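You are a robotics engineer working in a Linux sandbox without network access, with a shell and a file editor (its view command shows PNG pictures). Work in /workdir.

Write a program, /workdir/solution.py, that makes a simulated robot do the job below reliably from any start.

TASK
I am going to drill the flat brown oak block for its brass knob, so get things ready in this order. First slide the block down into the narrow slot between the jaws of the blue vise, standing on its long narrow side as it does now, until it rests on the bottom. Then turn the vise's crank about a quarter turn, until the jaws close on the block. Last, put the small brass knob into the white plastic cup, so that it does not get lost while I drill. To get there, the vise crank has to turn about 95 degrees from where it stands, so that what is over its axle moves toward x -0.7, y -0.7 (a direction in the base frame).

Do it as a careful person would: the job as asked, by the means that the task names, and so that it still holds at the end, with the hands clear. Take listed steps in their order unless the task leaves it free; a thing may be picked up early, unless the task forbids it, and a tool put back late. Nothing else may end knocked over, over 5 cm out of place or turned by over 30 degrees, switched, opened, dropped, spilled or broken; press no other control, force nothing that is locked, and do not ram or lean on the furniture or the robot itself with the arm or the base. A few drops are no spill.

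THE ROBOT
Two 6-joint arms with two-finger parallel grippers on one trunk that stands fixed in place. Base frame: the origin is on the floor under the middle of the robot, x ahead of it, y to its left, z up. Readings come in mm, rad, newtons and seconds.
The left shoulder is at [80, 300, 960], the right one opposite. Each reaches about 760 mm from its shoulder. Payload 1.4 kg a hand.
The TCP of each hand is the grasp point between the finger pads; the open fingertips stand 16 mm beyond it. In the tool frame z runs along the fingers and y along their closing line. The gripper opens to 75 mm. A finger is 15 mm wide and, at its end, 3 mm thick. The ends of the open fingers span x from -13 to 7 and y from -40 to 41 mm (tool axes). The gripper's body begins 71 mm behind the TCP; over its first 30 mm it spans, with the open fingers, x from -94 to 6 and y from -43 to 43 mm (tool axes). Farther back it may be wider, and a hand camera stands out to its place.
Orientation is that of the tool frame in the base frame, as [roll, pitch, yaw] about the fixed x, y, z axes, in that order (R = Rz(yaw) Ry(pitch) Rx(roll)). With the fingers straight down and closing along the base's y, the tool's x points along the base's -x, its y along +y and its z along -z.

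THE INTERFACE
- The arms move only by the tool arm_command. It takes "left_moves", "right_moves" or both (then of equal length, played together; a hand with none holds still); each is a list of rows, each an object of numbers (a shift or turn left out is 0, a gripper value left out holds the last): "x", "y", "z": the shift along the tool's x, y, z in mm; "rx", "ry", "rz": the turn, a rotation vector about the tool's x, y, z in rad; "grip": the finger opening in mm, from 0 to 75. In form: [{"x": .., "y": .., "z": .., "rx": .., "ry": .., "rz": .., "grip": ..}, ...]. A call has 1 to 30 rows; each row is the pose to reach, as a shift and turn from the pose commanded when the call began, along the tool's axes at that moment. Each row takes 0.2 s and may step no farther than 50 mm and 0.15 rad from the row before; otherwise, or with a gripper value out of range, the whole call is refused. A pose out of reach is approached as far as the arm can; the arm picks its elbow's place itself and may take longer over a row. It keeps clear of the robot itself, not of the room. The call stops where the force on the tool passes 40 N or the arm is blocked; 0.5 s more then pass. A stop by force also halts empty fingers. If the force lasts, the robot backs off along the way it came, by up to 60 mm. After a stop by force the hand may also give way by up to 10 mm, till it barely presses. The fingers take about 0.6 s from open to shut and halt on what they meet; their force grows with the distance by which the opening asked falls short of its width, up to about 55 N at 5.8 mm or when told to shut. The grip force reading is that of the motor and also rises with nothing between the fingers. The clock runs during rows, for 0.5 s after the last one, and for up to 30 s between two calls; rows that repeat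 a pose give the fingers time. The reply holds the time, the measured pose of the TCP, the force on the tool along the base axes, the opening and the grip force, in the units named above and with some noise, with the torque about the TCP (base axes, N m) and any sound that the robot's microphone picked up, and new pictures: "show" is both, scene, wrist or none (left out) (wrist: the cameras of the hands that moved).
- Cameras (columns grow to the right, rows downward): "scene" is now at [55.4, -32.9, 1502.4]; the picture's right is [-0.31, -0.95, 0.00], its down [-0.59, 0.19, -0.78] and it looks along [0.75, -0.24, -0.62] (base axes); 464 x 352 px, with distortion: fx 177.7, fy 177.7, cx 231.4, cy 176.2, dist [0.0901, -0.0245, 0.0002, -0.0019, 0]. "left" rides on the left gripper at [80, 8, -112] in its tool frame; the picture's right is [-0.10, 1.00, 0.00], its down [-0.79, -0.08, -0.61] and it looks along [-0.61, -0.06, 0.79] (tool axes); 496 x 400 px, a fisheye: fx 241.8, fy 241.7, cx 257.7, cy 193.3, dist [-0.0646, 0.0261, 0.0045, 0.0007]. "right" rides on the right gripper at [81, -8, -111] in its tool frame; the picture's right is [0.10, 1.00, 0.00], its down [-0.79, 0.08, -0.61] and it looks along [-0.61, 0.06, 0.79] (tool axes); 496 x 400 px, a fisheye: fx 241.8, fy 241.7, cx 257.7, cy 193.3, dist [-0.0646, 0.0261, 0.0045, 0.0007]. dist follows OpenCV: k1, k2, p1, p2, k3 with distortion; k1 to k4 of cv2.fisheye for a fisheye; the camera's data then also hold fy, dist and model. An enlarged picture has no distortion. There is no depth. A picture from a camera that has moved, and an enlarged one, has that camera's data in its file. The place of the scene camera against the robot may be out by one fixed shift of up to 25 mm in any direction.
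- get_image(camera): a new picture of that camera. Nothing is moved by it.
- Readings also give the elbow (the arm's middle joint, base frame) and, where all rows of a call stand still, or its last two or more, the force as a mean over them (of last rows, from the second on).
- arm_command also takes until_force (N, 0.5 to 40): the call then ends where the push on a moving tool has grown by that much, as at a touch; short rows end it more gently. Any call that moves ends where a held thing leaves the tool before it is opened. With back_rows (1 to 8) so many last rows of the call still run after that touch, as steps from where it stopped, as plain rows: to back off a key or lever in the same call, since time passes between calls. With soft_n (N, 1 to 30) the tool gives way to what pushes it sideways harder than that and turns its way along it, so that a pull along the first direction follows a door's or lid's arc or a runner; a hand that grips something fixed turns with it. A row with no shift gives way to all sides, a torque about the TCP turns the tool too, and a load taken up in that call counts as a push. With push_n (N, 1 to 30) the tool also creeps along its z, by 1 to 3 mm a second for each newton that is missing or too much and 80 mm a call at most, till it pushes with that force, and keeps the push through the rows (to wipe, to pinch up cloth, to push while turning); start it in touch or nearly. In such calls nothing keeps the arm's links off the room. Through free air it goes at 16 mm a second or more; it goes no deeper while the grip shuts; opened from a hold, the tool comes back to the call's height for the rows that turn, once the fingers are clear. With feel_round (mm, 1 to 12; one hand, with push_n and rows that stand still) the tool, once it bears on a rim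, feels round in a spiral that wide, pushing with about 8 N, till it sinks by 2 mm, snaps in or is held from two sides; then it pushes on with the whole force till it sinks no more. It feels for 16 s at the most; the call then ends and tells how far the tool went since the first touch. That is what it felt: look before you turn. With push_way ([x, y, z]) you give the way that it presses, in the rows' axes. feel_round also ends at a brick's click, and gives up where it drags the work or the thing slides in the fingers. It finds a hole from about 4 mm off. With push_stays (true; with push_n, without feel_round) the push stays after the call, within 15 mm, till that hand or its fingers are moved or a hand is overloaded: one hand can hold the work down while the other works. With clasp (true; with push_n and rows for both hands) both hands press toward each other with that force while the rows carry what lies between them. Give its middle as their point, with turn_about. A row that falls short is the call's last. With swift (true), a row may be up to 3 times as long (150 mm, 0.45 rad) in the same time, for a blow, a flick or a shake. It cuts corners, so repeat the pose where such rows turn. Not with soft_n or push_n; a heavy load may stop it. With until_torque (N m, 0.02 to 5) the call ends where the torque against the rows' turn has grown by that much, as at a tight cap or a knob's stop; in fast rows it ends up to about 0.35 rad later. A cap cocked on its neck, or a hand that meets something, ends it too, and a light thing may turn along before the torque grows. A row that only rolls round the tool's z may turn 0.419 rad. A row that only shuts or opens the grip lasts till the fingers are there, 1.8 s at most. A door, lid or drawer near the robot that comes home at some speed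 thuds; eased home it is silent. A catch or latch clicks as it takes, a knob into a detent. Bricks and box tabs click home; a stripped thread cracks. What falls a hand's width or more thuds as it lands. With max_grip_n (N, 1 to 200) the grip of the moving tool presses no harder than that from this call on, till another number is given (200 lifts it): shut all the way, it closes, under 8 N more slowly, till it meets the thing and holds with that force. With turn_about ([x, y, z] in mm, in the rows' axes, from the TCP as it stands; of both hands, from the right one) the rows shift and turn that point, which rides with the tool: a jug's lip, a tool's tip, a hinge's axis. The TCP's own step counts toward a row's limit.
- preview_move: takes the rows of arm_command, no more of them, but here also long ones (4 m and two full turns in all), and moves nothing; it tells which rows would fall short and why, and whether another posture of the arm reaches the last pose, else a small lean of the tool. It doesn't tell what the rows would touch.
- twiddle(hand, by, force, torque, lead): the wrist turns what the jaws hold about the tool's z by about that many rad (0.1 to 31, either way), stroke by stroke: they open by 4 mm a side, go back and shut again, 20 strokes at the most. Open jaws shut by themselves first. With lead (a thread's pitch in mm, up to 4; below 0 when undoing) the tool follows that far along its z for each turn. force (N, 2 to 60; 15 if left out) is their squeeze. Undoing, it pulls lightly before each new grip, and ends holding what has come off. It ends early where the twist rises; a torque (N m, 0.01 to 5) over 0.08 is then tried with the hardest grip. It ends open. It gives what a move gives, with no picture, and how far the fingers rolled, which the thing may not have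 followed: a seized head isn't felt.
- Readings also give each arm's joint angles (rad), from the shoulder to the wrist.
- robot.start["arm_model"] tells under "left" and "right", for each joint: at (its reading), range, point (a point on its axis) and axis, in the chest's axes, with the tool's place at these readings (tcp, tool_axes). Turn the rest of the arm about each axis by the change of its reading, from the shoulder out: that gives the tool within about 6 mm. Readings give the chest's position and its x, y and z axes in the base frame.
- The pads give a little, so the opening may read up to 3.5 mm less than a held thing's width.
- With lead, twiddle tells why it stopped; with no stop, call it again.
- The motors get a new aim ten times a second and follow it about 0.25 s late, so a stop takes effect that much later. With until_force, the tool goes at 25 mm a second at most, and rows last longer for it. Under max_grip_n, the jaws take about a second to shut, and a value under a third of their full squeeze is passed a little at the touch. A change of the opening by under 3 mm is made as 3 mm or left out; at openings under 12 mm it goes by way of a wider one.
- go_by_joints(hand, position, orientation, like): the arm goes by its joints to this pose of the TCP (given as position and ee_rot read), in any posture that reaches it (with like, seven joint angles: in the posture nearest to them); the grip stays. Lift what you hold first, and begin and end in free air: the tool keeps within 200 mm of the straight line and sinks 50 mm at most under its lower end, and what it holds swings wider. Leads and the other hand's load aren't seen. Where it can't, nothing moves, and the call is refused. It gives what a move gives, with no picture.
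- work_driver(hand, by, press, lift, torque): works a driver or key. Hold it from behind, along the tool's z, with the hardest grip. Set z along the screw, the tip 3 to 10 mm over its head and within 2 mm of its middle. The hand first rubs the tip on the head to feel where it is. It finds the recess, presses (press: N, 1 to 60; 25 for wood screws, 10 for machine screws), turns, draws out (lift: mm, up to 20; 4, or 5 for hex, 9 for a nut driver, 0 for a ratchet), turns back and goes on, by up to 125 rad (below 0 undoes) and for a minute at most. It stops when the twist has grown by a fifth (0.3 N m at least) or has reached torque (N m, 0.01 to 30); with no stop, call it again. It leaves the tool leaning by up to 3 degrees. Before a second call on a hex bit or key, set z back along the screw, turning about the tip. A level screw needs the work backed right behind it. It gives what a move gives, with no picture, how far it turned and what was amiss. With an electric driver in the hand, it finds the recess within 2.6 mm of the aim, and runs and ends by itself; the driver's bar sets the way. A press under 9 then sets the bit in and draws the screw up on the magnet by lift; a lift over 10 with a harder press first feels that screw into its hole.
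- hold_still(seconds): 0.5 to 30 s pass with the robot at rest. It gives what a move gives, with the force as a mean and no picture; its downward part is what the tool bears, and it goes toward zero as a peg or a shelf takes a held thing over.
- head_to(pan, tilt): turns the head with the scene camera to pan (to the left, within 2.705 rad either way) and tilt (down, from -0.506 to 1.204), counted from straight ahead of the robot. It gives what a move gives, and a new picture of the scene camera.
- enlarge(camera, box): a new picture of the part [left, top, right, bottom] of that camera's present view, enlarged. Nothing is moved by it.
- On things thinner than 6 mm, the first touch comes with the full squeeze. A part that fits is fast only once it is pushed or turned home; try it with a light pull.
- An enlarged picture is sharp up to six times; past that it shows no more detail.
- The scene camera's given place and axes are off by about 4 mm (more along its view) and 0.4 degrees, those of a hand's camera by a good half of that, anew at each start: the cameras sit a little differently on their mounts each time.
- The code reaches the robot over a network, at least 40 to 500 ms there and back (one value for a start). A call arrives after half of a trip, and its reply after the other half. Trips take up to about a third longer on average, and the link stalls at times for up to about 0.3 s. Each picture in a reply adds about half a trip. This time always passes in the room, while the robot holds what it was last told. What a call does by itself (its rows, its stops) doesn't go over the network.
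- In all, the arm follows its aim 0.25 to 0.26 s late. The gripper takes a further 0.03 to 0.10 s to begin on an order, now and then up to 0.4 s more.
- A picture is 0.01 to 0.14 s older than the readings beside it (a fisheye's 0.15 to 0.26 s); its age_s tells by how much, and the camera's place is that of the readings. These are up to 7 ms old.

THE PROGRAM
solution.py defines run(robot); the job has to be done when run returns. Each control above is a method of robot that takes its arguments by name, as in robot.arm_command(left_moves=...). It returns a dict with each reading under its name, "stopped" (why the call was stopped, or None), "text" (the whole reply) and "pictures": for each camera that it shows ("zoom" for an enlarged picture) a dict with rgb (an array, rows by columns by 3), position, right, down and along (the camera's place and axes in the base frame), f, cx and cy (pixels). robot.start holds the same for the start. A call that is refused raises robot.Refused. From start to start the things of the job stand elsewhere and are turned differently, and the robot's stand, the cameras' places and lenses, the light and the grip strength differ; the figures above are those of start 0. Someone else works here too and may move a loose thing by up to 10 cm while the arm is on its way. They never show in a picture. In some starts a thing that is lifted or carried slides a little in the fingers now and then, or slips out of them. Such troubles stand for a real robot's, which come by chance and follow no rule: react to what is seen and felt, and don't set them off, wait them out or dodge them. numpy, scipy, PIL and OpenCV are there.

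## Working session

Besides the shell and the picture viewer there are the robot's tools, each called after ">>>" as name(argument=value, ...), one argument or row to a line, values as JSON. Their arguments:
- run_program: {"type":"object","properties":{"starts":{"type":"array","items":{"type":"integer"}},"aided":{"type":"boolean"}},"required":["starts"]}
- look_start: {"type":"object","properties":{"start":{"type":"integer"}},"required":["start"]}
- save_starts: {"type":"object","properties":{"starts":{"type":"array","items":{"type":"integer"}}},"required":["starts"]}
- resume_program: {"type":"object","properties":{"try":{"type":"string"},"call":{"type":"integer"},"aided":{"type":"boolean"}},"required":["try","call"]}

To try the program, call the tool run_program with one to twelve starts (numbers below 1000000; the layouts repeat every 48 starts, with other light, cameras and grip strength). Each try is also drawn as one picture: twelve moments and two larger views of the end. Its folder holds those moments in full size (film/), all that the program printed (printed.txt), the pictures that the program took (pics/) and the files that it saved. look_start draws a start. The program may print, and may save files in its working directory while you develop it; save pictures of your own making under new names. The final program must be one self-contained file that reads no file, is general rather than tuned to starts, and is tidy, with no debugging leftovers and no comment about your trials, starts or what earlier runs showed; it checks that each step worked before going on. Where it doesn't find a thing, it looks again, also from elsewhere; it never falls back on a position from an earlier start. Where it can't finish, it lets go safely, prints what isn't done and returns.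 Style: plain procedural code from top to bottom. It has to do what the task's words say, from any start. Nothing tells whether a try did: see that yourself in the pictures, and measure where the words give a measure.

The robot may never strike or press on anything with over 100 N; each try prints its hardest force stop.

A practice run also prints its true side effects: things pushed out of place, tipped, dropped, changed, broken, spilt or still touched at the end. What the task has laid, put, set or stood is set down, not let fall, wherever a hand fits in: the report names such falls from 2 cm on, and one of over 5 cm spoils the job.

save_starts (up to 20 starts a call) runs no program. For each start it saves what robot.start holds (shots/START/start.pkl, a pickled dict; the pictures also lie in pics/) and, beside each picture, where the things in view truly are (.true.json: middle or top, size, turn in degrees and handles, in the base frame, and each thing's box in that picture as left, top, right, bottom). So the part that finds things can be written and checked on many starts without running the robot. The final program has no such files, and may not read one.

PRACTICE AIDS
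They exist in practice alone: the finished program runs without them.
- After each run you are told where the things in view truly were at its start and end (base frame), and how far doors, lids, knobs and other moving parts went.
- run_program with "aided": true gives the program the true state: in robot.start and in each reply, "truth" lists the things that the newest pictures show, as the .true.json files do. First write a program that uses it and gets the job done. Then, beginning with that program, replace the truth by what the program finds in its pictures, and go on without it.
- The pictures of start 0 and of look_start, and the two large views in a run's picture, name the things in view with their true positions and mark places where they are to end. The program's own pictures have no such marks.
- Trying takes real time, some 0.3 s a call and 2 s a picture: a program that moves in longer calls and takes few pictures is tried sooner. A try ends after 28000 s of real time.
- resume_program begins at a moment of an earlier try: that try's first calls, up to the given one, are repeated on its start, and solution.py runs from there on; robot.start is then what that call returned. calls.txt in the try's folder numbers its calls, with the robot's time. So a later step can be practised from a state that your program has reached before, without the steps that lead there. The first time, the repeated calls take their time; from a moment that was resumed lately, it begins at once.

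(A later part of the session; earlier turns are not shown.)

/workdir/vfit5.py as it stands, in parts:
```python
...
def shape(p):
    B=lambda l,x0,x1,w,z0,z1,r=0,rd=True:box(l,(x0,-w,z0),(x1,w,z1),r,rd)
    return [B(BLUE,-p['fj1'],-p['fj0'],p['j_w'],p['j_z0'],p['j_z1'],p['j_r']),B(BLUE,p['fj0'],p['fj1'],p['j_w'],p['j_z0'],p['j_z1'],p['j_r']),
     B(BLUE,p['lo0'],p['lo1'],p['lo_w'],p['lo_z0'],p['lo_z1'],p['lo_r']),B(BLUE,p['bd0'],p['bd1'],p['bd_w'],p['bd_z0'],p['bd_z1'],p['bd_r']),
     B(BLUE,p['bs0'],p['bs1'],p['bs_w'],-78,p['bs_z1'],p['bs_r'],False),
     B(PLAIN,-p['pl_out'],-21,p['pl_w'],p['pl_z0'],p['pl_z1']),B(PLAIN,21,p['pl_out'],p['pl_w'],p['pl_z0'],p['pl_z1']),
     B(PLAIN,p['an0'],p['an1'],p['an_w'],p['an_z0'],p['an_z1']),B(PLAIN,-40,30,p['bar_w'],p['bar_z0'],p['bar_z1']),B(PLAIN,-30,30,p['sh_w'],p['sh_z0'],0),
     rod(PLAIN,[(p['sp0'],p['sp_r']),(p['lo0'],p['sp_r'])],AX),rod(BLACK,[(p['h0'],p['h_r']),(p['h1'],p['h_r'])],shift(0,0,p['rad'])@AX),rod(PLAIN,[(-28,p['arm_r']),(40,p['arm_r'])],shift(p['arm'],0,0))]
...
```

View /workdir/runs/060_start42/film.png

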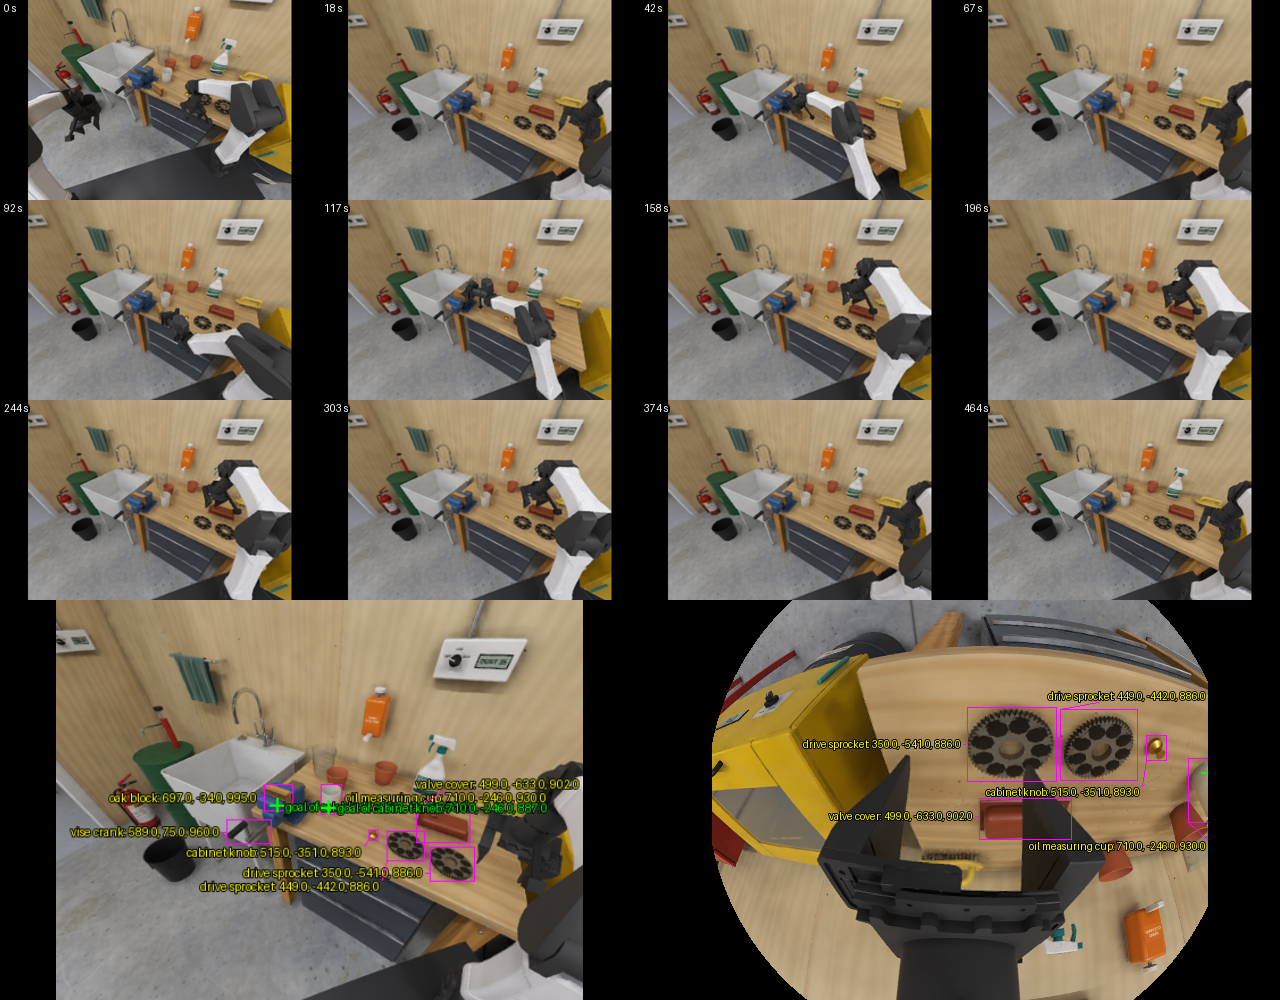

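```bash
cd /workdir; ls runs/060_start42/pics | head -80 | grep png | tr '\n' ' '; cut -c1-150 runs/060_start42/calls.txt | sed -n 1,80p
```

```text
000_left.png 000_right.png 000_scene.png 004_scene.png 005_zoom.png 006_scene.png 007_zoom.png 008_zoom.png 009_zoom.png 010_zoom.png 011_zoom.png 012_zoom.png 013_zoom.png 014_zoom.png 015_zoom.png 016_zoom.png 017_zoom.png 018_zoom.png 019_zoom.png 020_zoom.png 021_zoom.png 022_zoom.png 024_zoom.png 025_zoom.png 026_zoom.png 027_zoom.png 028_zoom.png 029_zoom.png 030_zoom.png 031_zoom.png 032_zoom.png 033_zoom.png 035_zoom.png 036_zoom.png 037_zoom.png 038_zoom.png 039_zoom.png 040_zoom.png 041_zoom.png 044_right.png 1 1.4 s arm_command
2 2.8 s go_by_joints
3 4.2 s go_by_joints
4 5.5 s head_to
5 5.7 s enlarge
6 7.6 s head_to
7 7.8 s enlarge
8 8.1 s enlarge
9 8.5 s enlarge
10 8.8 s enlarge
11 9.0 s enlarge
12 9.2 s enlarge
13 9.4 s enlarge
14 9.6 s enlarge
15 9.8 s enlarge
16 10.0 s enlarge
17 10.2 s enlarge
18 10.8 s enlarge
19 10.9 s enlarge
20 11.6 s enlarge
21 12.2 s enlarge
22 12.9 s enlarge
23 13.5 s enlarge
24 14.1 s enlarge
25 14.3 s enlarge
26 14.9 s enlarge
27 15.5 s enlarge
28 16.2 s enlarge
29 16.9 s enlarge
30 17.1 s enlarge
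31 17.8 s enlarge
32 18.4 s enlarge
33 19.0 s enlarge
34 19.6 s enlarge
35 20.2 s enlarge
36 20.4 s enlarge
37 21.1 s enlarge
38 21.8 s enlarge
39 22.4 s enlarge
40 25.8 s arm_command
41 25.9 s get_image
42 26.1 s enlarge
43 26.4 s enlarge
44 27.0 s enlarge
45 27.2 s enlarge
46 30.3 s arm_command
47 31.7 s arm_command
48 37.0 s arm_command
49 37.1 s get_image
50 38.5 s arm_command
51 38.6 s get_image
52 40.4 s arm_command
53 41.2 s arm_command
54 41.3 s get_image
55 42.2 s arm_command
56 43.0 s arm_command
57 44.0 s arm_command
58 44.1 s get_image
59 45.4 s arm_command
60 46.6 s arm_command
61 48.9 s arm_command
62 49.0 s get_image
63 49.1 s enlarge
64 50.6 s arm_command
65 51.4 s arm_command
66 52.6 s arm_command
67 53.6 s arm_command
68 55.9 s arm_command
69 61.6 s arm_command
70 61.8 s enlarge
71 62.1 s enlarge
72 62.3 s enlarge
73 62.5 s enlarge
74 62.7 s enlarge
75 62.9 s enlarge
76 63.1 s enlarge
77 63.3 s enlarge
78 63.5 s enlarge
79 64.0 s enlarge
80 64.2 s enlarge
```

```bash
cd /workdir; cat lib.py mont.py; cut -c1-60 runs/060_start42/calls.txt | sed -n 110,150p | tr '\n' ';'; ls runs/060_start42/pics | grep png | sed -n 75,110p | tr '\n' ' '; cat runs/060_start42/pics/009_zoom.json
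```

```text
import glob,json,time,sys
exec(''.join(open(f).read() for f in sorted(glob.glob('/workdir/src/[a-z]_*.py'))))
def load(f):
    c=json.load(open(f.replace('.png','.json')))
    c['rgb']=cv2.imread(f)[:,:,::-1].copy(); return view_of(c)
def draw(v,shapes,poses,cam=None,sc=1,im=None,col=None):
    if im is None: im=cv2.resize(np.asarray(v['rgb'])[:,:,::-1],None,fx=sc,fy=sc,interpolation=cv2.INTER_CUBIC)
    m=outline(v,shapes,inv(v['pose'] if cam is None else cam)@np.array(poses),4/sc**.5)
    if len(m['body']):
      o,g=edge_offsets(v,m,2)
      for u,k in zip(m['pixel'],g&(abs(o)<1.8)): cv2.circle(im,(int(round(((u[0]+.5)*sc-.5)*4)),int(round(((u[1]+.5)*sc-.5)*4))),4,col or ((0,255,0) if k else (0,0,255)),-1,cv2.LINE_AA,2)
    return im
def tile(ims,cols):
    H=max(i.shape[0] for i in ims); W=max(i.shape[1] for i in ims)
    M=np.zeros((H*((len(ims)+cols-1)//cols),W*min(cols,len(ims)),3),np.uint8)
    for k,i in enumerate(ims): M[k//cols*H:k//cols*H+i.shape[0],k%cols*W:k%cols*W+i.shape[1]]=i
    return M
def tvise(T):
    v=np.array(T['vise jaws']['top'],float)
    for c in [(731.3,-66.4),(731.3,4.3),(695.9,-31.1),(766.6,39.6),(564,270)]:
        if norm(v[:2]-c)<2: v[:2]=c
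    return shift(v)@turn(rad(T['vise jaws']['yaw']+90)*Z)
np.set_printoptions(suppress=True,precision=1,linewidth=170)
import sys,cv2,numpy as np
out=sys.argv[1]; cols=int(sys.argv[2]); sc=float(sys.argv[3]); fs=sys.argv[4:]
ims=[cv2.resize(cv2.imread(f),None,fx=sc,fy=sc,interpolation=cv2.INTER_CUBIC if sc>1 else cv2.INTER_AREA) for f in fs]
H=max(i.shape[0] for i in ims); W=max(i.shape[1] for i in ims)
M=np.zeros((H*((len(ims)+cols-1)//cols),W*min(cols,len(ims)),3),np.uint8)
for k,(i,f) in enumerate(zip(ims,fs)):
    y,x=k//cols*H,k%cols*W; M[y:y+i.shape[0],x:x+i.shape[1]]=i
    cv2.putText(M,'/'.join(f.split('/')[-3:]).replace('pics/','').replace('.png',''),(x+3,y+12),0,0.4,(0,255,255),1)
cv2.imwrite(out,M)
110 93.5 s arm_command;111 93.6 s get_image;112 94.8 s arm_command;113 95.7 s arm_command;114 95.8 s get_image;115 97.3 s arm_command;116 98.2 s arm_command;117 98.3 s get_image;118 99.2 s arm_command;119 99.3 s get_image;120 101.0 s arm_command;121 102.6 s arm_command;122 105.2 s arm_command;123 106.9 s arm_command;124 107.7 s arm_command;125 107.8 s get_image;126 108.0 s enlarge;127 111.0 s arm_command;128 111.9 s arm_command;129 112.0 s get_image;130 112.2 s enlarge;131 113.2 s arm_command;132 114.0 s arm_command;133 114.1 s get_image;134 114.3 s enlarge;135 116.0 s arm_command;136 116.8 s arm_command;137 116.9 s get_image;138 117.1 s enlarge;139 118.7 s arm_command;140 119.5 s arm_command;141 119.7 s get_image;142 119.9 s enlarge;143 121.3 s arm_command;144 121.4 s get_image;145 121.6 s enlarge;146 123.1 s arm_command;147 123.2 s get_image;148 123.3 s enlarge;149 124.7 s arm_command;150 126.9 s arm_command;105_zoom.png 106_zoom.png 107_zoom.png 108_zoom.png 109_zoom.png 110_zoom.png 111_zoom.png 114_right.png 115_zoom.png 116_zoom.png 117_zoom.png 118_zoom.png 125_right.png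 128_right.png 132_right.png 134_right.png 141_right.png 142_zoom.png 146_right.png 147_zoom.png 150_right.png 151_zoom.png 154_right.png 156_zoom.png 159_right.png 160_zoom.png 162_right.png 163_zoom.png 166_right.png 167_zoom.png 172_zoom.png 173_zoom.png 174_zoom.png 175_zoom.png 176_zoom.png 177_zoom.png {"position": [55.3, -27.7, 1499.3], "right": [-0.2641, -0.9645, 0.0], "down": [-0.6207, 0.1699, -0.7654], "along": [0.7383, -0.2021, -0.6435], "f": 1098.1, "cx": 448.5, "cy": 187.4, "age_s": 0.034}
```

```bash
cd /workdir; P=runs/060_start42/pics; python3 mont.py m.png 3 0.9 $P/172_zoom.png $P/173_zoom.png $P/016_zoom.png $P/017_zoom.png $P/018_zoom.png $P/019_zoom.png
```

```text
(no output)
```

View /workdir/m.png

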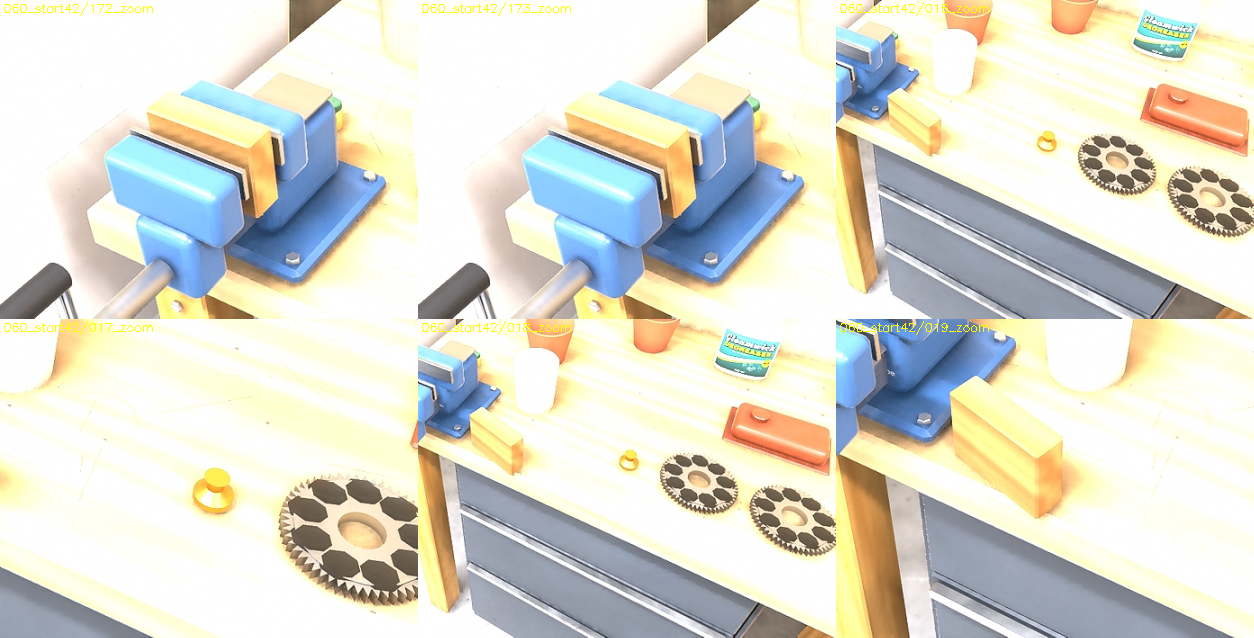

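```bash
cd /workdir; cat > t28.py <<'EOF'
import glob,cv2,numpy as np,re
R={}
for d in sorted(glob.glob('runs/*_start*'))+sorted(glob.glob('shots/*')):
    s=int(re.findall(r'\d+',d)[-1])
    fs=[d+'/pics/000_%s.png'%c for c in ('scene','left','right')]
    ims=[cv2.imread(f) for f in fs] if all(glob.glob(f) for f in fs) else None
    if ims and s not in R: R[s]=[(np.median(i[i.shape[0]//4:-i.shape[0]//4,i.shape[1]//4:-i.shape[1]//4].reshape(-1,3),0)[::-1].astype(int),(i[...,2]>250).mean(),np.percentile(i[...,1],90)) for i in ims]
print(len(R))
for c in range(3):
    o=sorted(R,key=lambda s:-R[s][c][2]-100*R[s][c][1])
    print('cam',c); 
    for s in o[:8]+o[len(o)//2:len(o)//2+1]+o[-5:]: print('  ',s,R[s][c][0],'sat %.2f p90 %d'%R[s][c][1:])
EOF
python3 t28.py
```

```text
121
cam 0
   42 [254 254 246] sat 0.66 p90 255
   126 [196 167 122] sat 0.17 p90 230
   101 [156 151 129] sat 0.02 p90 216
   117 [156 142 116] sat 0.03 p90 211
   13 [183 163 124] sat 0.00 p90 212
   128 [188 164 119] sat 0.02 p90 208
   125 [163 155 126] sat 0.01 p90 208
   14 [175 161 131] sat 0.00 p90 209
   105 [150 136  97] sat 0.00 p90 182
   12 [149 123  84] sat 0.00 p90 156
   119 [123 111  92] sat 0.00 p90 155
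   112 [130 114  82] sat 0.00 p90 155
   4 [118 110  86] sat 0.00 p90 154
   18 [123 106  79] sat 0.00 p90 146
cam 1
   103 [158 152 142] sat 0.01 p90 221
   2 [119 116 107] sat 0.00 p90 216
   131 [122 115  91] sat 0.00 p90 214
   62 [121 116 105] sat 0.00 p90 214
   55 [133 132 122] sat 0.01 p90 213
   38 [117 113 108] sat 0.00 p90 206
   60 [127 119 104] sat 0.00 p90 203
   111 [124 119 106] sat 0.00 p90 201
   97 [107 103 100] sat 0.00 p90 173
   52 [56 54 43] sat 0.00 p90 135
   44 [86 83 76] sat 0.00 p90 132
   119 [69 66 59] sat 0.00 p90 130
   26 [47 49 39] sat 0.00 p90 122
   115 [65 61 51] sat 0.00 p90 120
cam 2
   121 [ 91 110 118] sat 0.00 p90 236
   60 [97 92 80] sat 0.08 p90 215
   53 [85 88 83] sat 0.02 p90 209
   79 [78 86 87] sat 0.01 p90 207
   0 [85 93 90] sat 0.00 p90 204
   5 [77 87 83] sat 0.00 p90 204
   80 [79 84 82] sat 0.00 p90 199
   21 [77 83 80] sat 0.01 p90 198
   124 [68 69 63] sat 0.00 p90 169
   27 [57 59 56] sat 0.00 p90 145
   1 [55 59 56] sat 0.01 p90 143
   119 [54 57 56] sat 0.00 p90 144
   24 [42 41 39] sat 0.00 p90 123
   28 [37 42 43] sat 0.00 p90 107
```

```bash
cd /workdir; python3 mont.py m.png 3 0.85 runs/060_start42/pics/000_scene.png runs/060_start42/pics/006_scene.png runs/060_start42/pics/114_right.png $(ls -d runs/*_start126 | head -1)/pics/006_scene.png runs/060_start39/pics/006_scene.png runs/060_start47/pics/006_scene.png
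```

```text
(no output)
```

View /workdir/m.png

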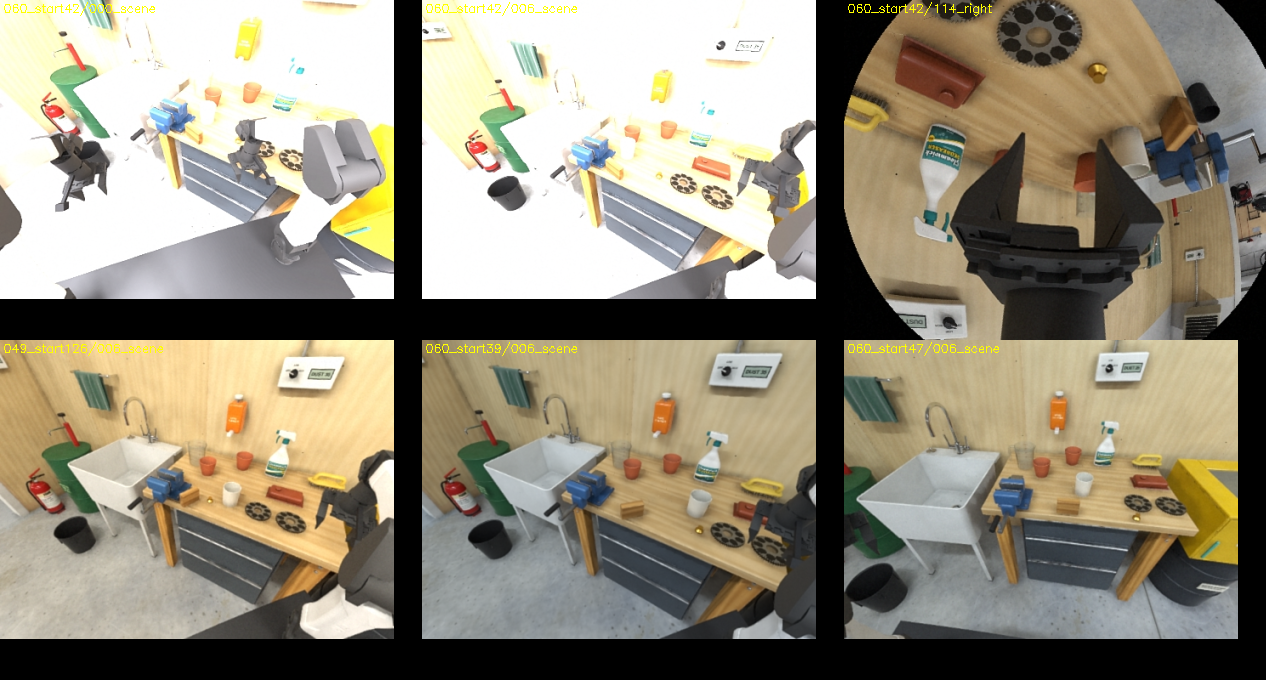

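>>> save_starts(
  starts=[90,138,186,234,282,330],
)

```text
shots/90: start.pkl, pics/000_scene.true.json, pics/000_right.true.json, pics/000_left.true.json
shots/138: start.pkl, pics/000_scene.true.json, pics/000_right.true.json, pics/000_left.true.json
shots/186: start.pkl, pics/000_scene.true.json, pics/000_right.true.json, pics/000_left.true.json
shots/234: start.pkl, pics/000_scene.true.json, pics/000_right.true.json, pics/000_left.true.json
shots/282: start.pkl, pics/000_scene.true.json, pics/000_right.true.json, pics/000_left.true.json
shots/330: start.pkl, pics/000_scene.true.json, pics/000_right.true.json, pics/000_left.true.json
```

```bash
cd /workdir; python3 mont.py m.png 3 0.7 shots/{90,138,186,234,282,330}/pics/000_scene.png
```

```text
(no output)
```

View /workdir/m.png

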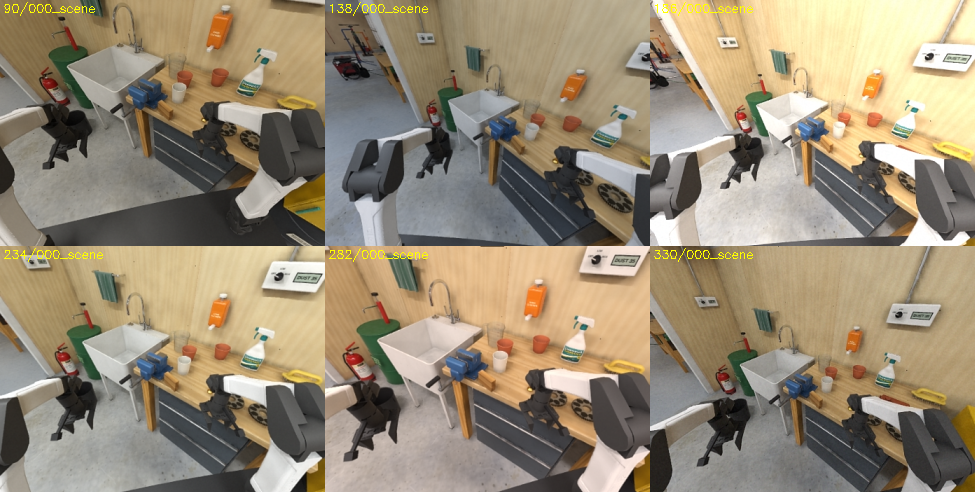

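>>> save_starts(
  starts=[1000,1001,1002,1003,1004,1005,1006,1007,1008,1009,1010,1011,1012,1013,1014,1015,1016,1017,1018,1019],
)

```text
shots/1000: start.pkl, pics/000_scene.true.json, pics/000_right.true.json, pics/000_left.true.json
shots/1001: start.pkl, pics/000_scene.true.json, pics/000_right.true.json, pics/000_left.true.json
shots/1002: start.pkl, pics/000_scene.true.json, pics/000_right.true.json, pics/000_left.true.json
shots/1003: start.pkl, pics/000_scene.true.json, pics/000_right.true.json, pics/000_left.true.json
shots/1004: start.pkl, pics/000_scene.true.json, pics/000_right.true.json, pics/000_left.true.json
shots/1005: start.pkl, pics/000_scene.true.json, pics/000_right.true.json, pics/000_left.true.json
shots/1006: start.pkl, pics/000_scene.true.json, pics/000_right.true.json, pics/000_left.true.json
shots/1007: start.pkl, pics/000_scene.true.json, pics/000_right.true.json, pics/000_left.true.json
shots/1008: start.pkl, pics/000_scene.true.json, pics/000_right.true.json, pics/000_left.true.json
shots/1009: start.pkl, pics/000_scene.true.json, pics/000_right.true.json, pics/000_left.true.json
shots/1010: start.pkl, pics/000_scene.true.json, pics/000_right.true.json, pics/000_left.true.json
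shots/1011: start.pkl, pics/000_scene.true.json, pics/000_right.true.json, pics/000_left.true.json
shots/1012: start.pkl, pics/000_scene.true.json, pics/000_right.true.json, pics/000_left.true.json
shots/1013: start.pkl, pics/000_scene.true.json, pics/000_right.true.json, pics/000_left.true.json
shots/1014: start.pkl, pics/000_scene.true.json, pics/000_right.true.json, pics/000_left.true.json
shots/1015: start.pkl, pics/000_scene.true.json, pics/000_right.true.json, pics/000_left.true.json
shots/1016: start.pkl, pics/000_scene.true.json, pics/000_right.true.json, pics/000_left.true.json
shots/1017: start.pkl, pics/000_scene.true.json, pics/000_right.true.json, pics/000_left.true.json
shots/1018: start.pkl, pics/000_scene.true.json, pics/000_right.true.json, pics/000_left.true.json
shots/1019: start.pkl, pics/000_scene.true.json, pics/000_right.true.json, pics/000_left.true.json
```

>>> save_starts(
  starts=[1020,1021,1022,1023,1024,1025,1026,1027,1028,1029,1030,1031,1032,1033,1034,1035,1036,1037,1038,1039],
)

```text
shots/1020: start.pkl, pics/000_scene.true.json, pics/000_right.true.json, pics/000_left.true.json
shots/1021: start.pkl, pics/000_scene.true.json, pics/000_right.true.json, pics/000_left.true.json
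shots/1022: start.pkl, pics/000_scene.true.json, pics/000_right.true.json, pics/000_left.true.json
shots/1023: start.pkl, pics/000_scene.true.json, pics/000_right.true.json, pics/000_left.true.json
shots/1024: start.pkl, pics/000_scene.true.json, pics/000_right.true.json, pics/000_left.true.json
shots/1025: start.pkl, pics/000_scene.true.json, pics/000_right.true.json, pics/000_left.true.json
shots/1026: start.pkl, pics/000_scene.true.json, pics/000_right.true.json, pics/000_left.true.json
shots/1027: start.pkl, pics/000_scene.true.json, pics/000_right.true.json, pics/000_left.true.json
shots/1028: start.pkl, pics/000_scene.true.json, pics/000_right.true.json, pics/000_left.true.json
shots/1029: start.pkl, pics/000_scene.true.json, pics/000_right.true.json, pics/000_left.true.json
shots/1030: start.pkl, pics/000_scene.true.json, pics/000_right.true.json, pics/000_left.true.json
shots/1031: start.pkl, pics/000_scene.true.json, pics/000_right.true.json, pics/000_left.true.json
shots/1032: start.pkl, pics/000_scene.true.json, pics/000_right.true.json, pics/000_left.true.json
shots/1033: start.pkl, pics/000_scene.true.json, pics/000_right.true.json, pics/000_left.true.json
shots/1034: start.pkl, pics/000_scene.true.json, pics/000_right.true.json, pics/000_left.true.json
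shots/1035: start.pkl, pics/000_scene.true.json, pics/000_right.true.json, pics/000_left.true.json
shots/1036: start.pkl, pics/000_scene.true.json, pics/000_right.true.json, pics/000_left.true.json
shots/1037: start.pkl, pics/000_scene.true.json, pics/000_right.true.json, pics/000_left.true.json
shots/1038: start.pkl, pics/000_scene.true.json, pics/000_right.true.json, pics/000_left.true.json
shots/1039: start.pkl, pics/000_scene.true.json, pics/000_right.true.json, pics/000_left.true.json
```

>>> save_starts(
  starts=[1040,1041,1042,1043,1044,1045,1046,1047,1048,1049,1050,1051,1052,1053,1054,1055,1056,1057,1058,1059],
)

```text
shots/1040: start.pkl, pics/000_scene.true.json, pics/000_right.true.json, pics/000_left.true.json
shots/1041: start.pkl, pics/000_scene.true.json, pics/000_right.true.json, pics/000_left.true.json
shots/1042: start.pkl, pics/000_scene.true.json, pics/000_right.true.json, pics/000_left.true.json
shots/1043: start.pkl, pics/000_scene.true.json, pics/000_right.true.json, pics/000_left.true.json
shots/1044: start.pkl, pics/000_scene.true.json, pics/000_right.true.json, pics/000_left.true.json
shots/1045: start.pkl, pics/000_scene.true.json, pics/000_right.true.json, pics/000_left.true.json
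shots/1046: start.pkl, pics/000_scene.true.json, pics/000_right.true.json, pics/000_left.true.json
shots/1047: start.pkl, pics/000_scene.true.json, pics/000_right.true.json, pics/000_left.true.json
shots/1048: start.pkl, pics/000_scene.true.json, pics/000_right.true.json, pics/000_left.true.json
shots/1049: start.pkl, pics/000_scene.true.json, pics/000_right.true.json, pics/000_left.true.json
shots/1050: start.pkl, pics/000_scene.true.json, pics/000_right.true.json, pics/000_left.true.json
shots/1051: start.pkl, pics/000_scene.true.json, pics/000_right.true.json, pics/000_left.true.json
shots/1052: start.pkl, pics/000_scene.true.json, pics/000_right.true.json, pics/000_left.true.json
shots/1053: start.pkl, pics/000_scene.true.json, pics/000_right.true.json, pics/000_left.true.json
shots/1054: start.pkl, pics/000_scene.true.json, pics/000_right.true.json, pics/000_left.true.json
shots/1055: start.pkl, pics/000_scene.true.json, pics/000_right.true.json, pics/000_left.true.json
shots/1056: start.pkl, pics/000_scene.true.json, pics/000_right.true.json, pics/000_left.true.json
shots/1057: start.pkl, pics/000_scene.true.json, pics/000_right.true.json, pics/000_left.true.json
shots/1058: start.pkl, pics/000_scene.true.json, pics/000_right.true.json, pics/000_left.true.json
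shots/1059: start.pkl, pics/000_scene.true.json, pics/000_right.true.json, pics/000_left.true.json
```

>>> save_starts(
  starts=[1060,1061,1062,1063,1064,1065,1066,1067,1068,1069,1070,1071,1072,1073,1074,1075,1076,1077,1078,1079],
)

```text
shots/1060: start.pkl, pics/000_scene.true.json, pics/000_right.true.json, pics/000_left.true.json
shots/1061: start.pkl, pics/000_scene.true.json, pics/000_right.true.json, pics/000_left.true.json
shots/1062: start.pkl, pics/000_scene.true.json, pics/000_right.true.json, pics/000_left.true.json
shots/1063: start.pkl, pics/000_scene.true.json, pics/000_right.true.json, pics/000_left.true.json
shots/1064: start.pkl, pics/000_scene.true.json, pics/000_right.true.json, pics/000_left.true.json
shots/1065: start.pkl, pics/000_scene.true.json, pics/000_right.true.json, pics/000_left.true.json
shots/1066: start.pkl, pics/000_scene.true.json, pics/000_right.true.json, pics/000_left.true.json
shots/1067: start.pkl, pics/000_scene.true.json, pics/000_right.true.json, pics/000_left.true.json
shots/1068: start.pkl, pics/000_scene.true.json, pics/000_right.true.json, pics/000_left.true.json
shots/1069: start.pkl, pics/000_scene.true.json, pics/000_right.true.json, pics/000_left.true.json
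shots/1070: start.pkl, pics/000_scene.true.json, pics/000_right.true.json, pics/000_left.true.json
shots/1071: start.pkl, pics/000_scene.true.json, pics/000_right.true.json, pics/000_left.true.json
shots/1072: start.pkl, pics/000_scene.true.json, pics/000_right.true.json, pics/000_left.true.json
shots/1073: start.pkl, pics/000_scene.true.json, pics/000_right.true.json, pics/000_left.true.json
shots/1074: start.pkl, pics/000_scene.true.json, pics/000_right.true.json, pics/000_left.true.json
shots/1075: start.pkl, pics/000_scene.true.json, pics/000_right.true.json, pics/000_left.true.json
shots/1076: start.pkl, pics/000_scene.true.json, pics/000_right.true.json, pics/000_left.true.json
shots/1077: start.pkl, pics/000_scene.true.json, pics/000_right.true.json, pics/000_left.true.json
shots/1078: start.pkl, pics/000_scene.true.json, pics/000_right.true.json, pics/000_left.true.json
shots/1079: start.pkl, pics/000_scene.true.json, pics/000_right.true.json, pics/000_left.true.json
```

>>> save_starts(
  starts=[1080,1081,1082,1083,1084,1085,1086,1087,1088,1089,1090,1091,1092,1093,1094,1095,1096,1097,1098,1099],
)

```text
shots/1080: start.pkl, pics/000_scene.true.json, pics/000_right.true.json, pics/000_left.true.json
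shots/1081: start.pkl, pics/000_scene.true.json, pics/000_right.true.json, pics/000_left.true.json
shots/1082: start.pkl, pics/000_scene.true.json, pics/000_right.true.json, pics/000_left.true.json
shots/1083: start.pkl, pics/000_scene.true.json, pics/000_right.true.json, pics/000_left.true.json
shots/1084: start.pkl, pics/000_scene.true.json, pics/000_right.true.json, pics/000_left.true.json
shots/1085: start.pkl, pics/000_scene.true.json, pics/000_right.true.json, pics/000_left.true.json
shots/1086: start.pkl, pics/000_scene.true.json, pics/000_right.true.json, pics/000_left.true.json
shots/1087: start.pkl, pics/000_scene.true.json, pics/000_right.true.json, pics/000_left.true.json
shots/1088: start.pkl, pics/000_scene.true.json, pics/000_right.true.json, pics/000_left.true.json
shots/1089: start.pkl, pics/000_scene.true.json, pics/000_right.true.json, pics/000_left.true.json
shots/1090: start.pkl, pics/000_scene.true.json, pics/000_right.true.json, pics/000_left.true.json
shots/1091: start.pkl, pics/000_scene.true.json, pics/000_right.true.json, pics/000_left.true.json
shots/1092: start.pkl, pics/000_scene.true.json, pics/000_right.true.json, pics/000_left.true.json
shots/1093: start.pkl, pics/000_scene.true.json, pics/000_right.true.json, pics/000_left.true.json
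shots/1094: start.pkl, pics/000_scene.true.json, pics/000_right.true.json, pics/000_left.true.json
shots/1095: start.pkl, pics/000_scene.true.json, pics/000_right.true.json, pics/000_left.true.json
shots/1096: start.pkl, pics/000_scene.true.json, pics/000_right.true.json, pics/000_left.true.json
shots/1097: start.pkl, pics/000_scene.true.json, pics/000_right.true.json, pics/000_left.true.json
shots/1098: start.pkl, pics/000_scene.true.json, pics/000_right.true.json, pics/000_left.true.json
shots/1099: start.pkl, pics/000_scene.true.json, pics/000_right.true.json, pics/000_left.true.json
```

```bash
cd /workdir; python3 t28.py
```

```text
227
cam 0
   42 [254 254 246] sat 0.66 p90 255
   186 [220 191 146] sat 0.34 p90 254
   1027 [206 171 123] sat 0.25 p90 234
   1056 [211 183 143] sat 0.16 p90 232
   126 [196 167 122] sat 0.17 p90 230
   1023 [185 173 144] sat 0.11 p90 230
   1071 [154 157 129] sat 0.01 p90 223
   1078 [162 150 113] sat 0.05 p90 217
   1059 [141 140 120] sat 0.00 p90 183
   1035 [130 108  80] sat 0.00 p90 151
   1020 [130 117  87] sat 0.00 p90 151
   1016 [145 121  82] sat 0.00 p90 150
   1064 [119 112  90] sat 0.00 p90 150
   18 [123 106  79] sat 0.00 p90 146
cam 1
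   1046 [135 133 128] sat 0.03 p90 236
   103 [158 152 142] sat 0.01 p90 221
   1062 [135 133 127] sat 0.00 p90 221
   1032 [91 90 77] sat 0.00 p90 217
   1030 [141 135 121] sat 0.02 p90 215
   2 [119 116 107] sat 0.00 p90 216
   131 [122 115  91] sat 0.00 p90 214
   62 [121 116 105] sat 0.00 p90 214
   97 [107 103 100] sat 0.00 p90 173
   52 [56 54 43] sat 0.00 p90 135
   44 [86 83 76] sat 0.00 p90 132
   119 [69 66 59] sat 0.00 p90 130
   26 [47 49 39] sat 0.00 p90 122
   115 [65 61 51] sat 0.00 p90 120
cam 2
   121 [ 91 110 118] sat 0.00 p90 236
   60 [97 92 80] sat 0.08 p90 215
   1093 [86 91 85] sat 0.01 p90 212
   53 [85 88 83] sat 0.02 p90 209
   1023 [82 89 88] sat 0.00 p90 209
   1063 [85 90 83] sat 0.01 p90 208
   79 [78 86 87] sat 0.01 p90 207
   0 [85 93 90] sat 0.00 p90 204
   65 [73 75 70] sat 0.00 p90 171
   1048 [53 58 57] sat 0.00 p90 138
   1035 [54 54 53] sat 0.00 p90 136
   1041 [51 53 50] sat 0.00 p90 134
   24 [42 41 39] sat 0.00 p90 123
   28 [37 42 43] sat 0.00 p90 107
```

```bash
cd /workdir; md5sum solution.py; cut -c1-40 runs/060_start47/calls.txt | sed -n 1,110p | awk '{printf "%s %s %s; ", $1,$2,substr($4,1,5)}'; echo; cut -c1-40 runs/060_start39/calls.txt | sed -n 1,75p | awk '{printf "%s %s %s; ", $1,$2,substr($4,1,5)}'
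```

```text
f320a4ae9892227591acab8c60a5f9b4  solution.py
1 1.4 arm_c; 2 2.9 go_by; 3 4.3 go_by; 4 5.6 head_; 5 5.9 enlar; 6 7.8 head_; 7 8.1 enlar; 8 8.4 enlar; 9 8.9 enlar; 10 9.3 enlar; 11 9.6 enlar; 12 9.9 enlar; 13 10.2 enlar; 14 10.7 enlar; 15 11.0 enlar; 16 12.9 arm_c; 17 18.1 arm_c; 18 18.3 get_i; 19 19.8 arm_c; 20 19.9 get_i; 21 21.6 arm_c; 22 22.4 arm_c; 23 23.3 arm_c; 24 23.4 get_i; 25 24.5 arm_c; 26 24.7 get_i; 27 26.1 arm_c; 28 27.2 arm_c; 29 28.9 arm_c; 30 29.0 get_i; 31 29.3 enlar; 32 30.6 arm_c; 33 31.9 arm_c; 34 33.0 arm_c; 35 35.3 arm_c; 36 40.9 arm_c; 37 41.1 enlar; 38 41.5 enlar; 39 41.9 enlar; 40 42.2 enlar; 41 42.5 enlar; 42 43.1 enlar; 43 43.4 enlar; 44 45.4 arm_c; 45 51.0 arm_c; 46 51.1 get_i; 47 52.6 arm_c; 48 52.7 get_i; 49 54.4 arm_c; 50 55.3 arm_c; 51 55.4 get_i; 52 56.5 arm_c; 53 57.4 arm_c; 54 58.2 arm_c; 55 58.4 get_i; 56 59.8 arm_c; 57 63.2 arm_c; 58 66.3 arm_c; 59 67.7 arm_c; 60 69.0 arm_c; 61 69.1 get_i; 62 69.3 enlar; 63 71.1 arm_c; 64 74.6 arm_c; 65 78.7 arm_c; 66 79.5 arm_c; 67 81.2 arm_c; 68 82.3 arm_c; 69 83.1 arm_c; 70 85.4 arm_c; 71 91.0 arm_c; 72 91.2 enlar; 73 91.6 enlar; 74 91.9 enlar; 75 92.1 enlar; 76 92.4 enlar; 77 93.0 enlar; 78 93.3 enlar; 79 94.8 arm_c; 80 100.4 arm_c; 81 100.6 get_i; 82 102.0 arm_c; 83 102.2 get_i; 84 104.0 arm_c; 85 104.8 arm_c; 86 105.8 arm_c; 87 106.0 get_i; 88 107.0 arm_c; 89 107.8 arm_c; 90 108.7 arm_c; 91 108.9 get_i; 92 109.9 arm_c; 93 110.8 arm_c; 94 111.7 arm_c; 95 111.8 get_i; 96 113.6 arm_c; 97 117.0 arm_c; 98 120.0 arm_c; 99 121.4 arm_c; 100 122.5 arm_c; 101 122.6 get_i; 102 122.9 enlar; 103 124.5 arm_c; 104 128.0 arm_c; 105 132.3 arm_c; 106 133.2 arm_c; 107 134.7 arm_c; 108 135.7 arm_c; 109 136.6 arm_c; 110 138.8 arm_c; 
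1 1.2 arm_c; 2 2.5 go_by; 3 3.9 go_by; 4 5.2 head_; 5 5.3 enlar; 6 7.2 head_; 7 7.3 enlar; 8 7.5 enlar; 9 7.8 enlar; 10 8.1 enlar; 11 8.2 enlar; 12 8.3 enlar; 13 8.5 enlar; 14 9.0 enlar; 15 9.1 enlar; 16 11.3 arm_c; 17 17.4 arm_c; 18 17.4 get_i; 19 18.5 arm_c; 20 19.3 arm_c; 21 19.4 get_i; 22 20.9 arm_c; 23 21.6 arm_c; 24 22.4 arm_c; 25 22.5 get_i; 26 23.4 arm_c; 27 24.1 arm_c; 28 24.2 get_i; 29 25.3 arm_c; 30 26.3 arm_c; 31 30.2 arm_c; 32 30.3 get_i; 33 30.4 enlar; 34 32.0 arm_c; 35 33.3 arm_c; 36 34.7 arm_c; 37 37.0 arm_c; 38 42.9 arm_c; 39 42.9 enlar; 40 43.2 enlar; 41 43.4 enlar; 42 43.5 enlar; 43 43.6 enlar; 44 44.1 enlar; 45 44.2 enlar; 46 44.9 enlar; 47 46.7 arm_c; 48 53.2 arm_c; 49 53.3 get_i; 50 54.4 arm_c; 51 55.2 arm_c; 52 55.2 get_i; 53 56.7 arm_c; 54 57.6 arm_c; 55 58.4 arm_c; 56 58.5 get_i; 57 59.4 arm_c; 58 59.5 get_i; 59 60.6 arm_c; 60 62.2 arm_c; 61 63.2 arm_c; 62 65.4 arm_c; 63 70.7 arm_c; 64 70.7 enlar; 65 71.0 enlar; 66 71.1 enlar; 67 71.3 enlar; 68 71.4 enlar; 69 71.8 enlar; 70 72.0 enlar; 71 72.5 enlar; 72 73.0 enlar; 73 73.6 enlar; 74 74.1 enlar; 75 74.7 enlar; 
```

View /workdir/runs/060_start47/film.png

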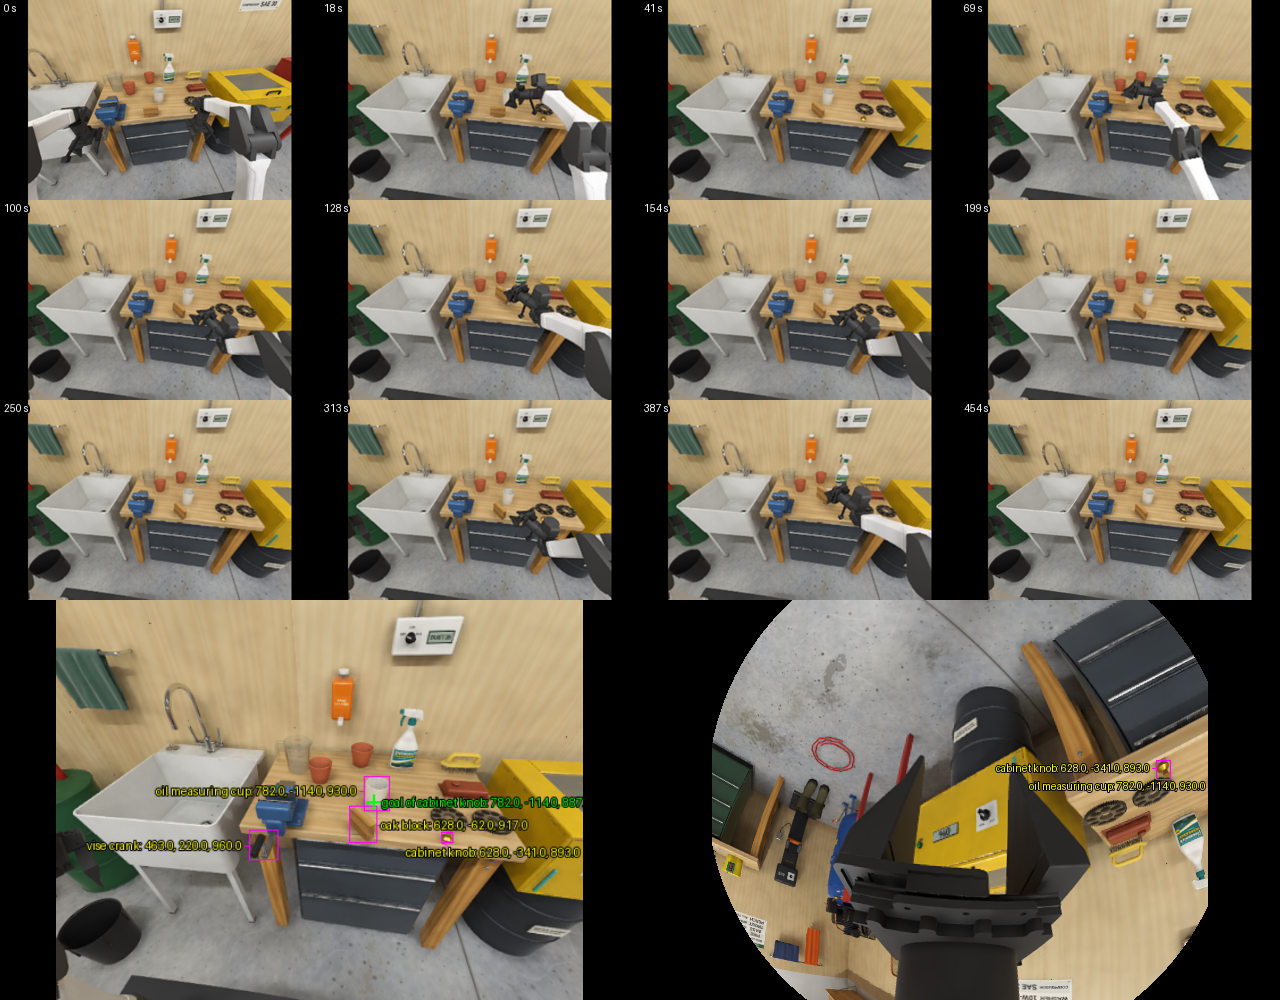

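```bash
cd /workdir; ls runs/060_start39/film | tr '\n' ' '; ls runs/060_start39/pics | grep png | sed -n 28,42p | tr '\n' ' '; sed -n 57,64p runs/060_start39/calls.txt; P=runs/060_start39/pics; python3 mont.py m.png 3 0.85 $P/044_zoom.png $P/045_zoom.png $P/049_right.png $P/056_right.png $P/058_right.png $P/064_zoom.png 2>&1 | tail -1
```

```text
00_0s.png 01_22s.png 02_43s.png 03_71s.png 04_87s.png 05_112s.png 06_134s.png 07_171s.png 08_208s.png 09_263s.png 10_308s.png 11_370s.png 050_zoom.png 051_zoom.png 055_right.png 058_right.png 063_right.png 065_right.png 073_zoom.png 074_zoom.png 075_zoom.png 076_zoom.png 077_zoom.png 078_zoom.png 079_zoom.png 080_zoom.png 081_zoom.png 57 59.4 s arm_command
58 59.5 s get_image
59 60.6 s arm_command
60 62.2 s arm_command
61 63.2 s arm_command
62 65.4 s arm_command
63 70.7 s arm_command
64 70.7 s enlarge
```

```bash
cd /workdir; P=runs/060_start39/pics; python3 mont.py m.png 3 0.85 $P/051_zoom.png $P/063_right.png $P/065_right.png $P/073_zoom.png $P/074_zoom.png runs/060_start39/film/03_71s.png
```

```text
(no output)
```

View /workdir/m.png

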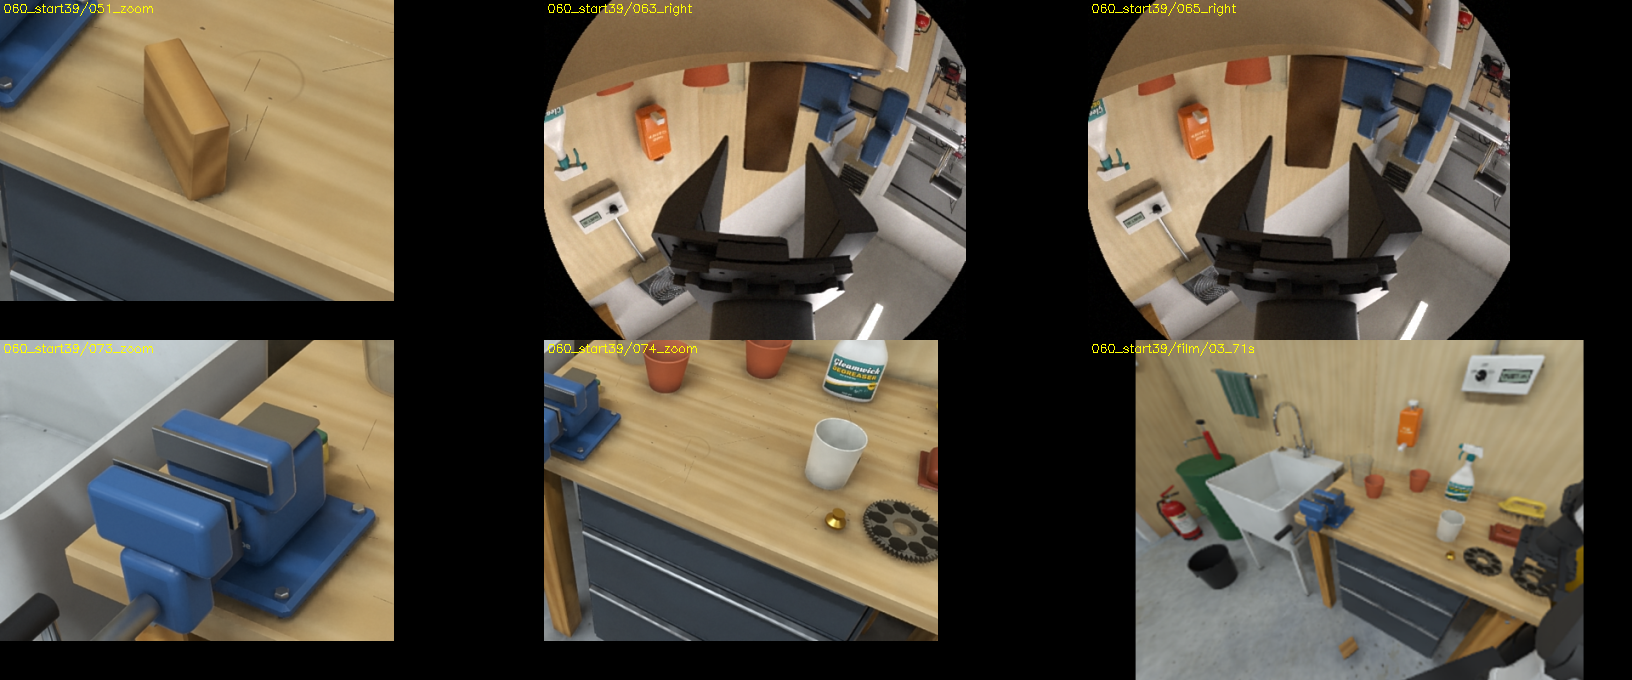

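```bash
cd /workdir; cp solution.py final_060.py; cat > solution.py <<'EOF'
def run(robot):
    print(robot.start["text"][:500])
    for k in range(3):
        r = robot.enlarge(camera="scene", box=[170, 140, 290, 231])
        print(r.get("t"), [(t["name"], t.get("centre"), t.get("yaw"), t.get("tilt")) for t in (r.get("truth") or []) if "block" in t["name"]])
        robot.hold_still(seconds=0.5)
EOF
```

```text
(no output)
```

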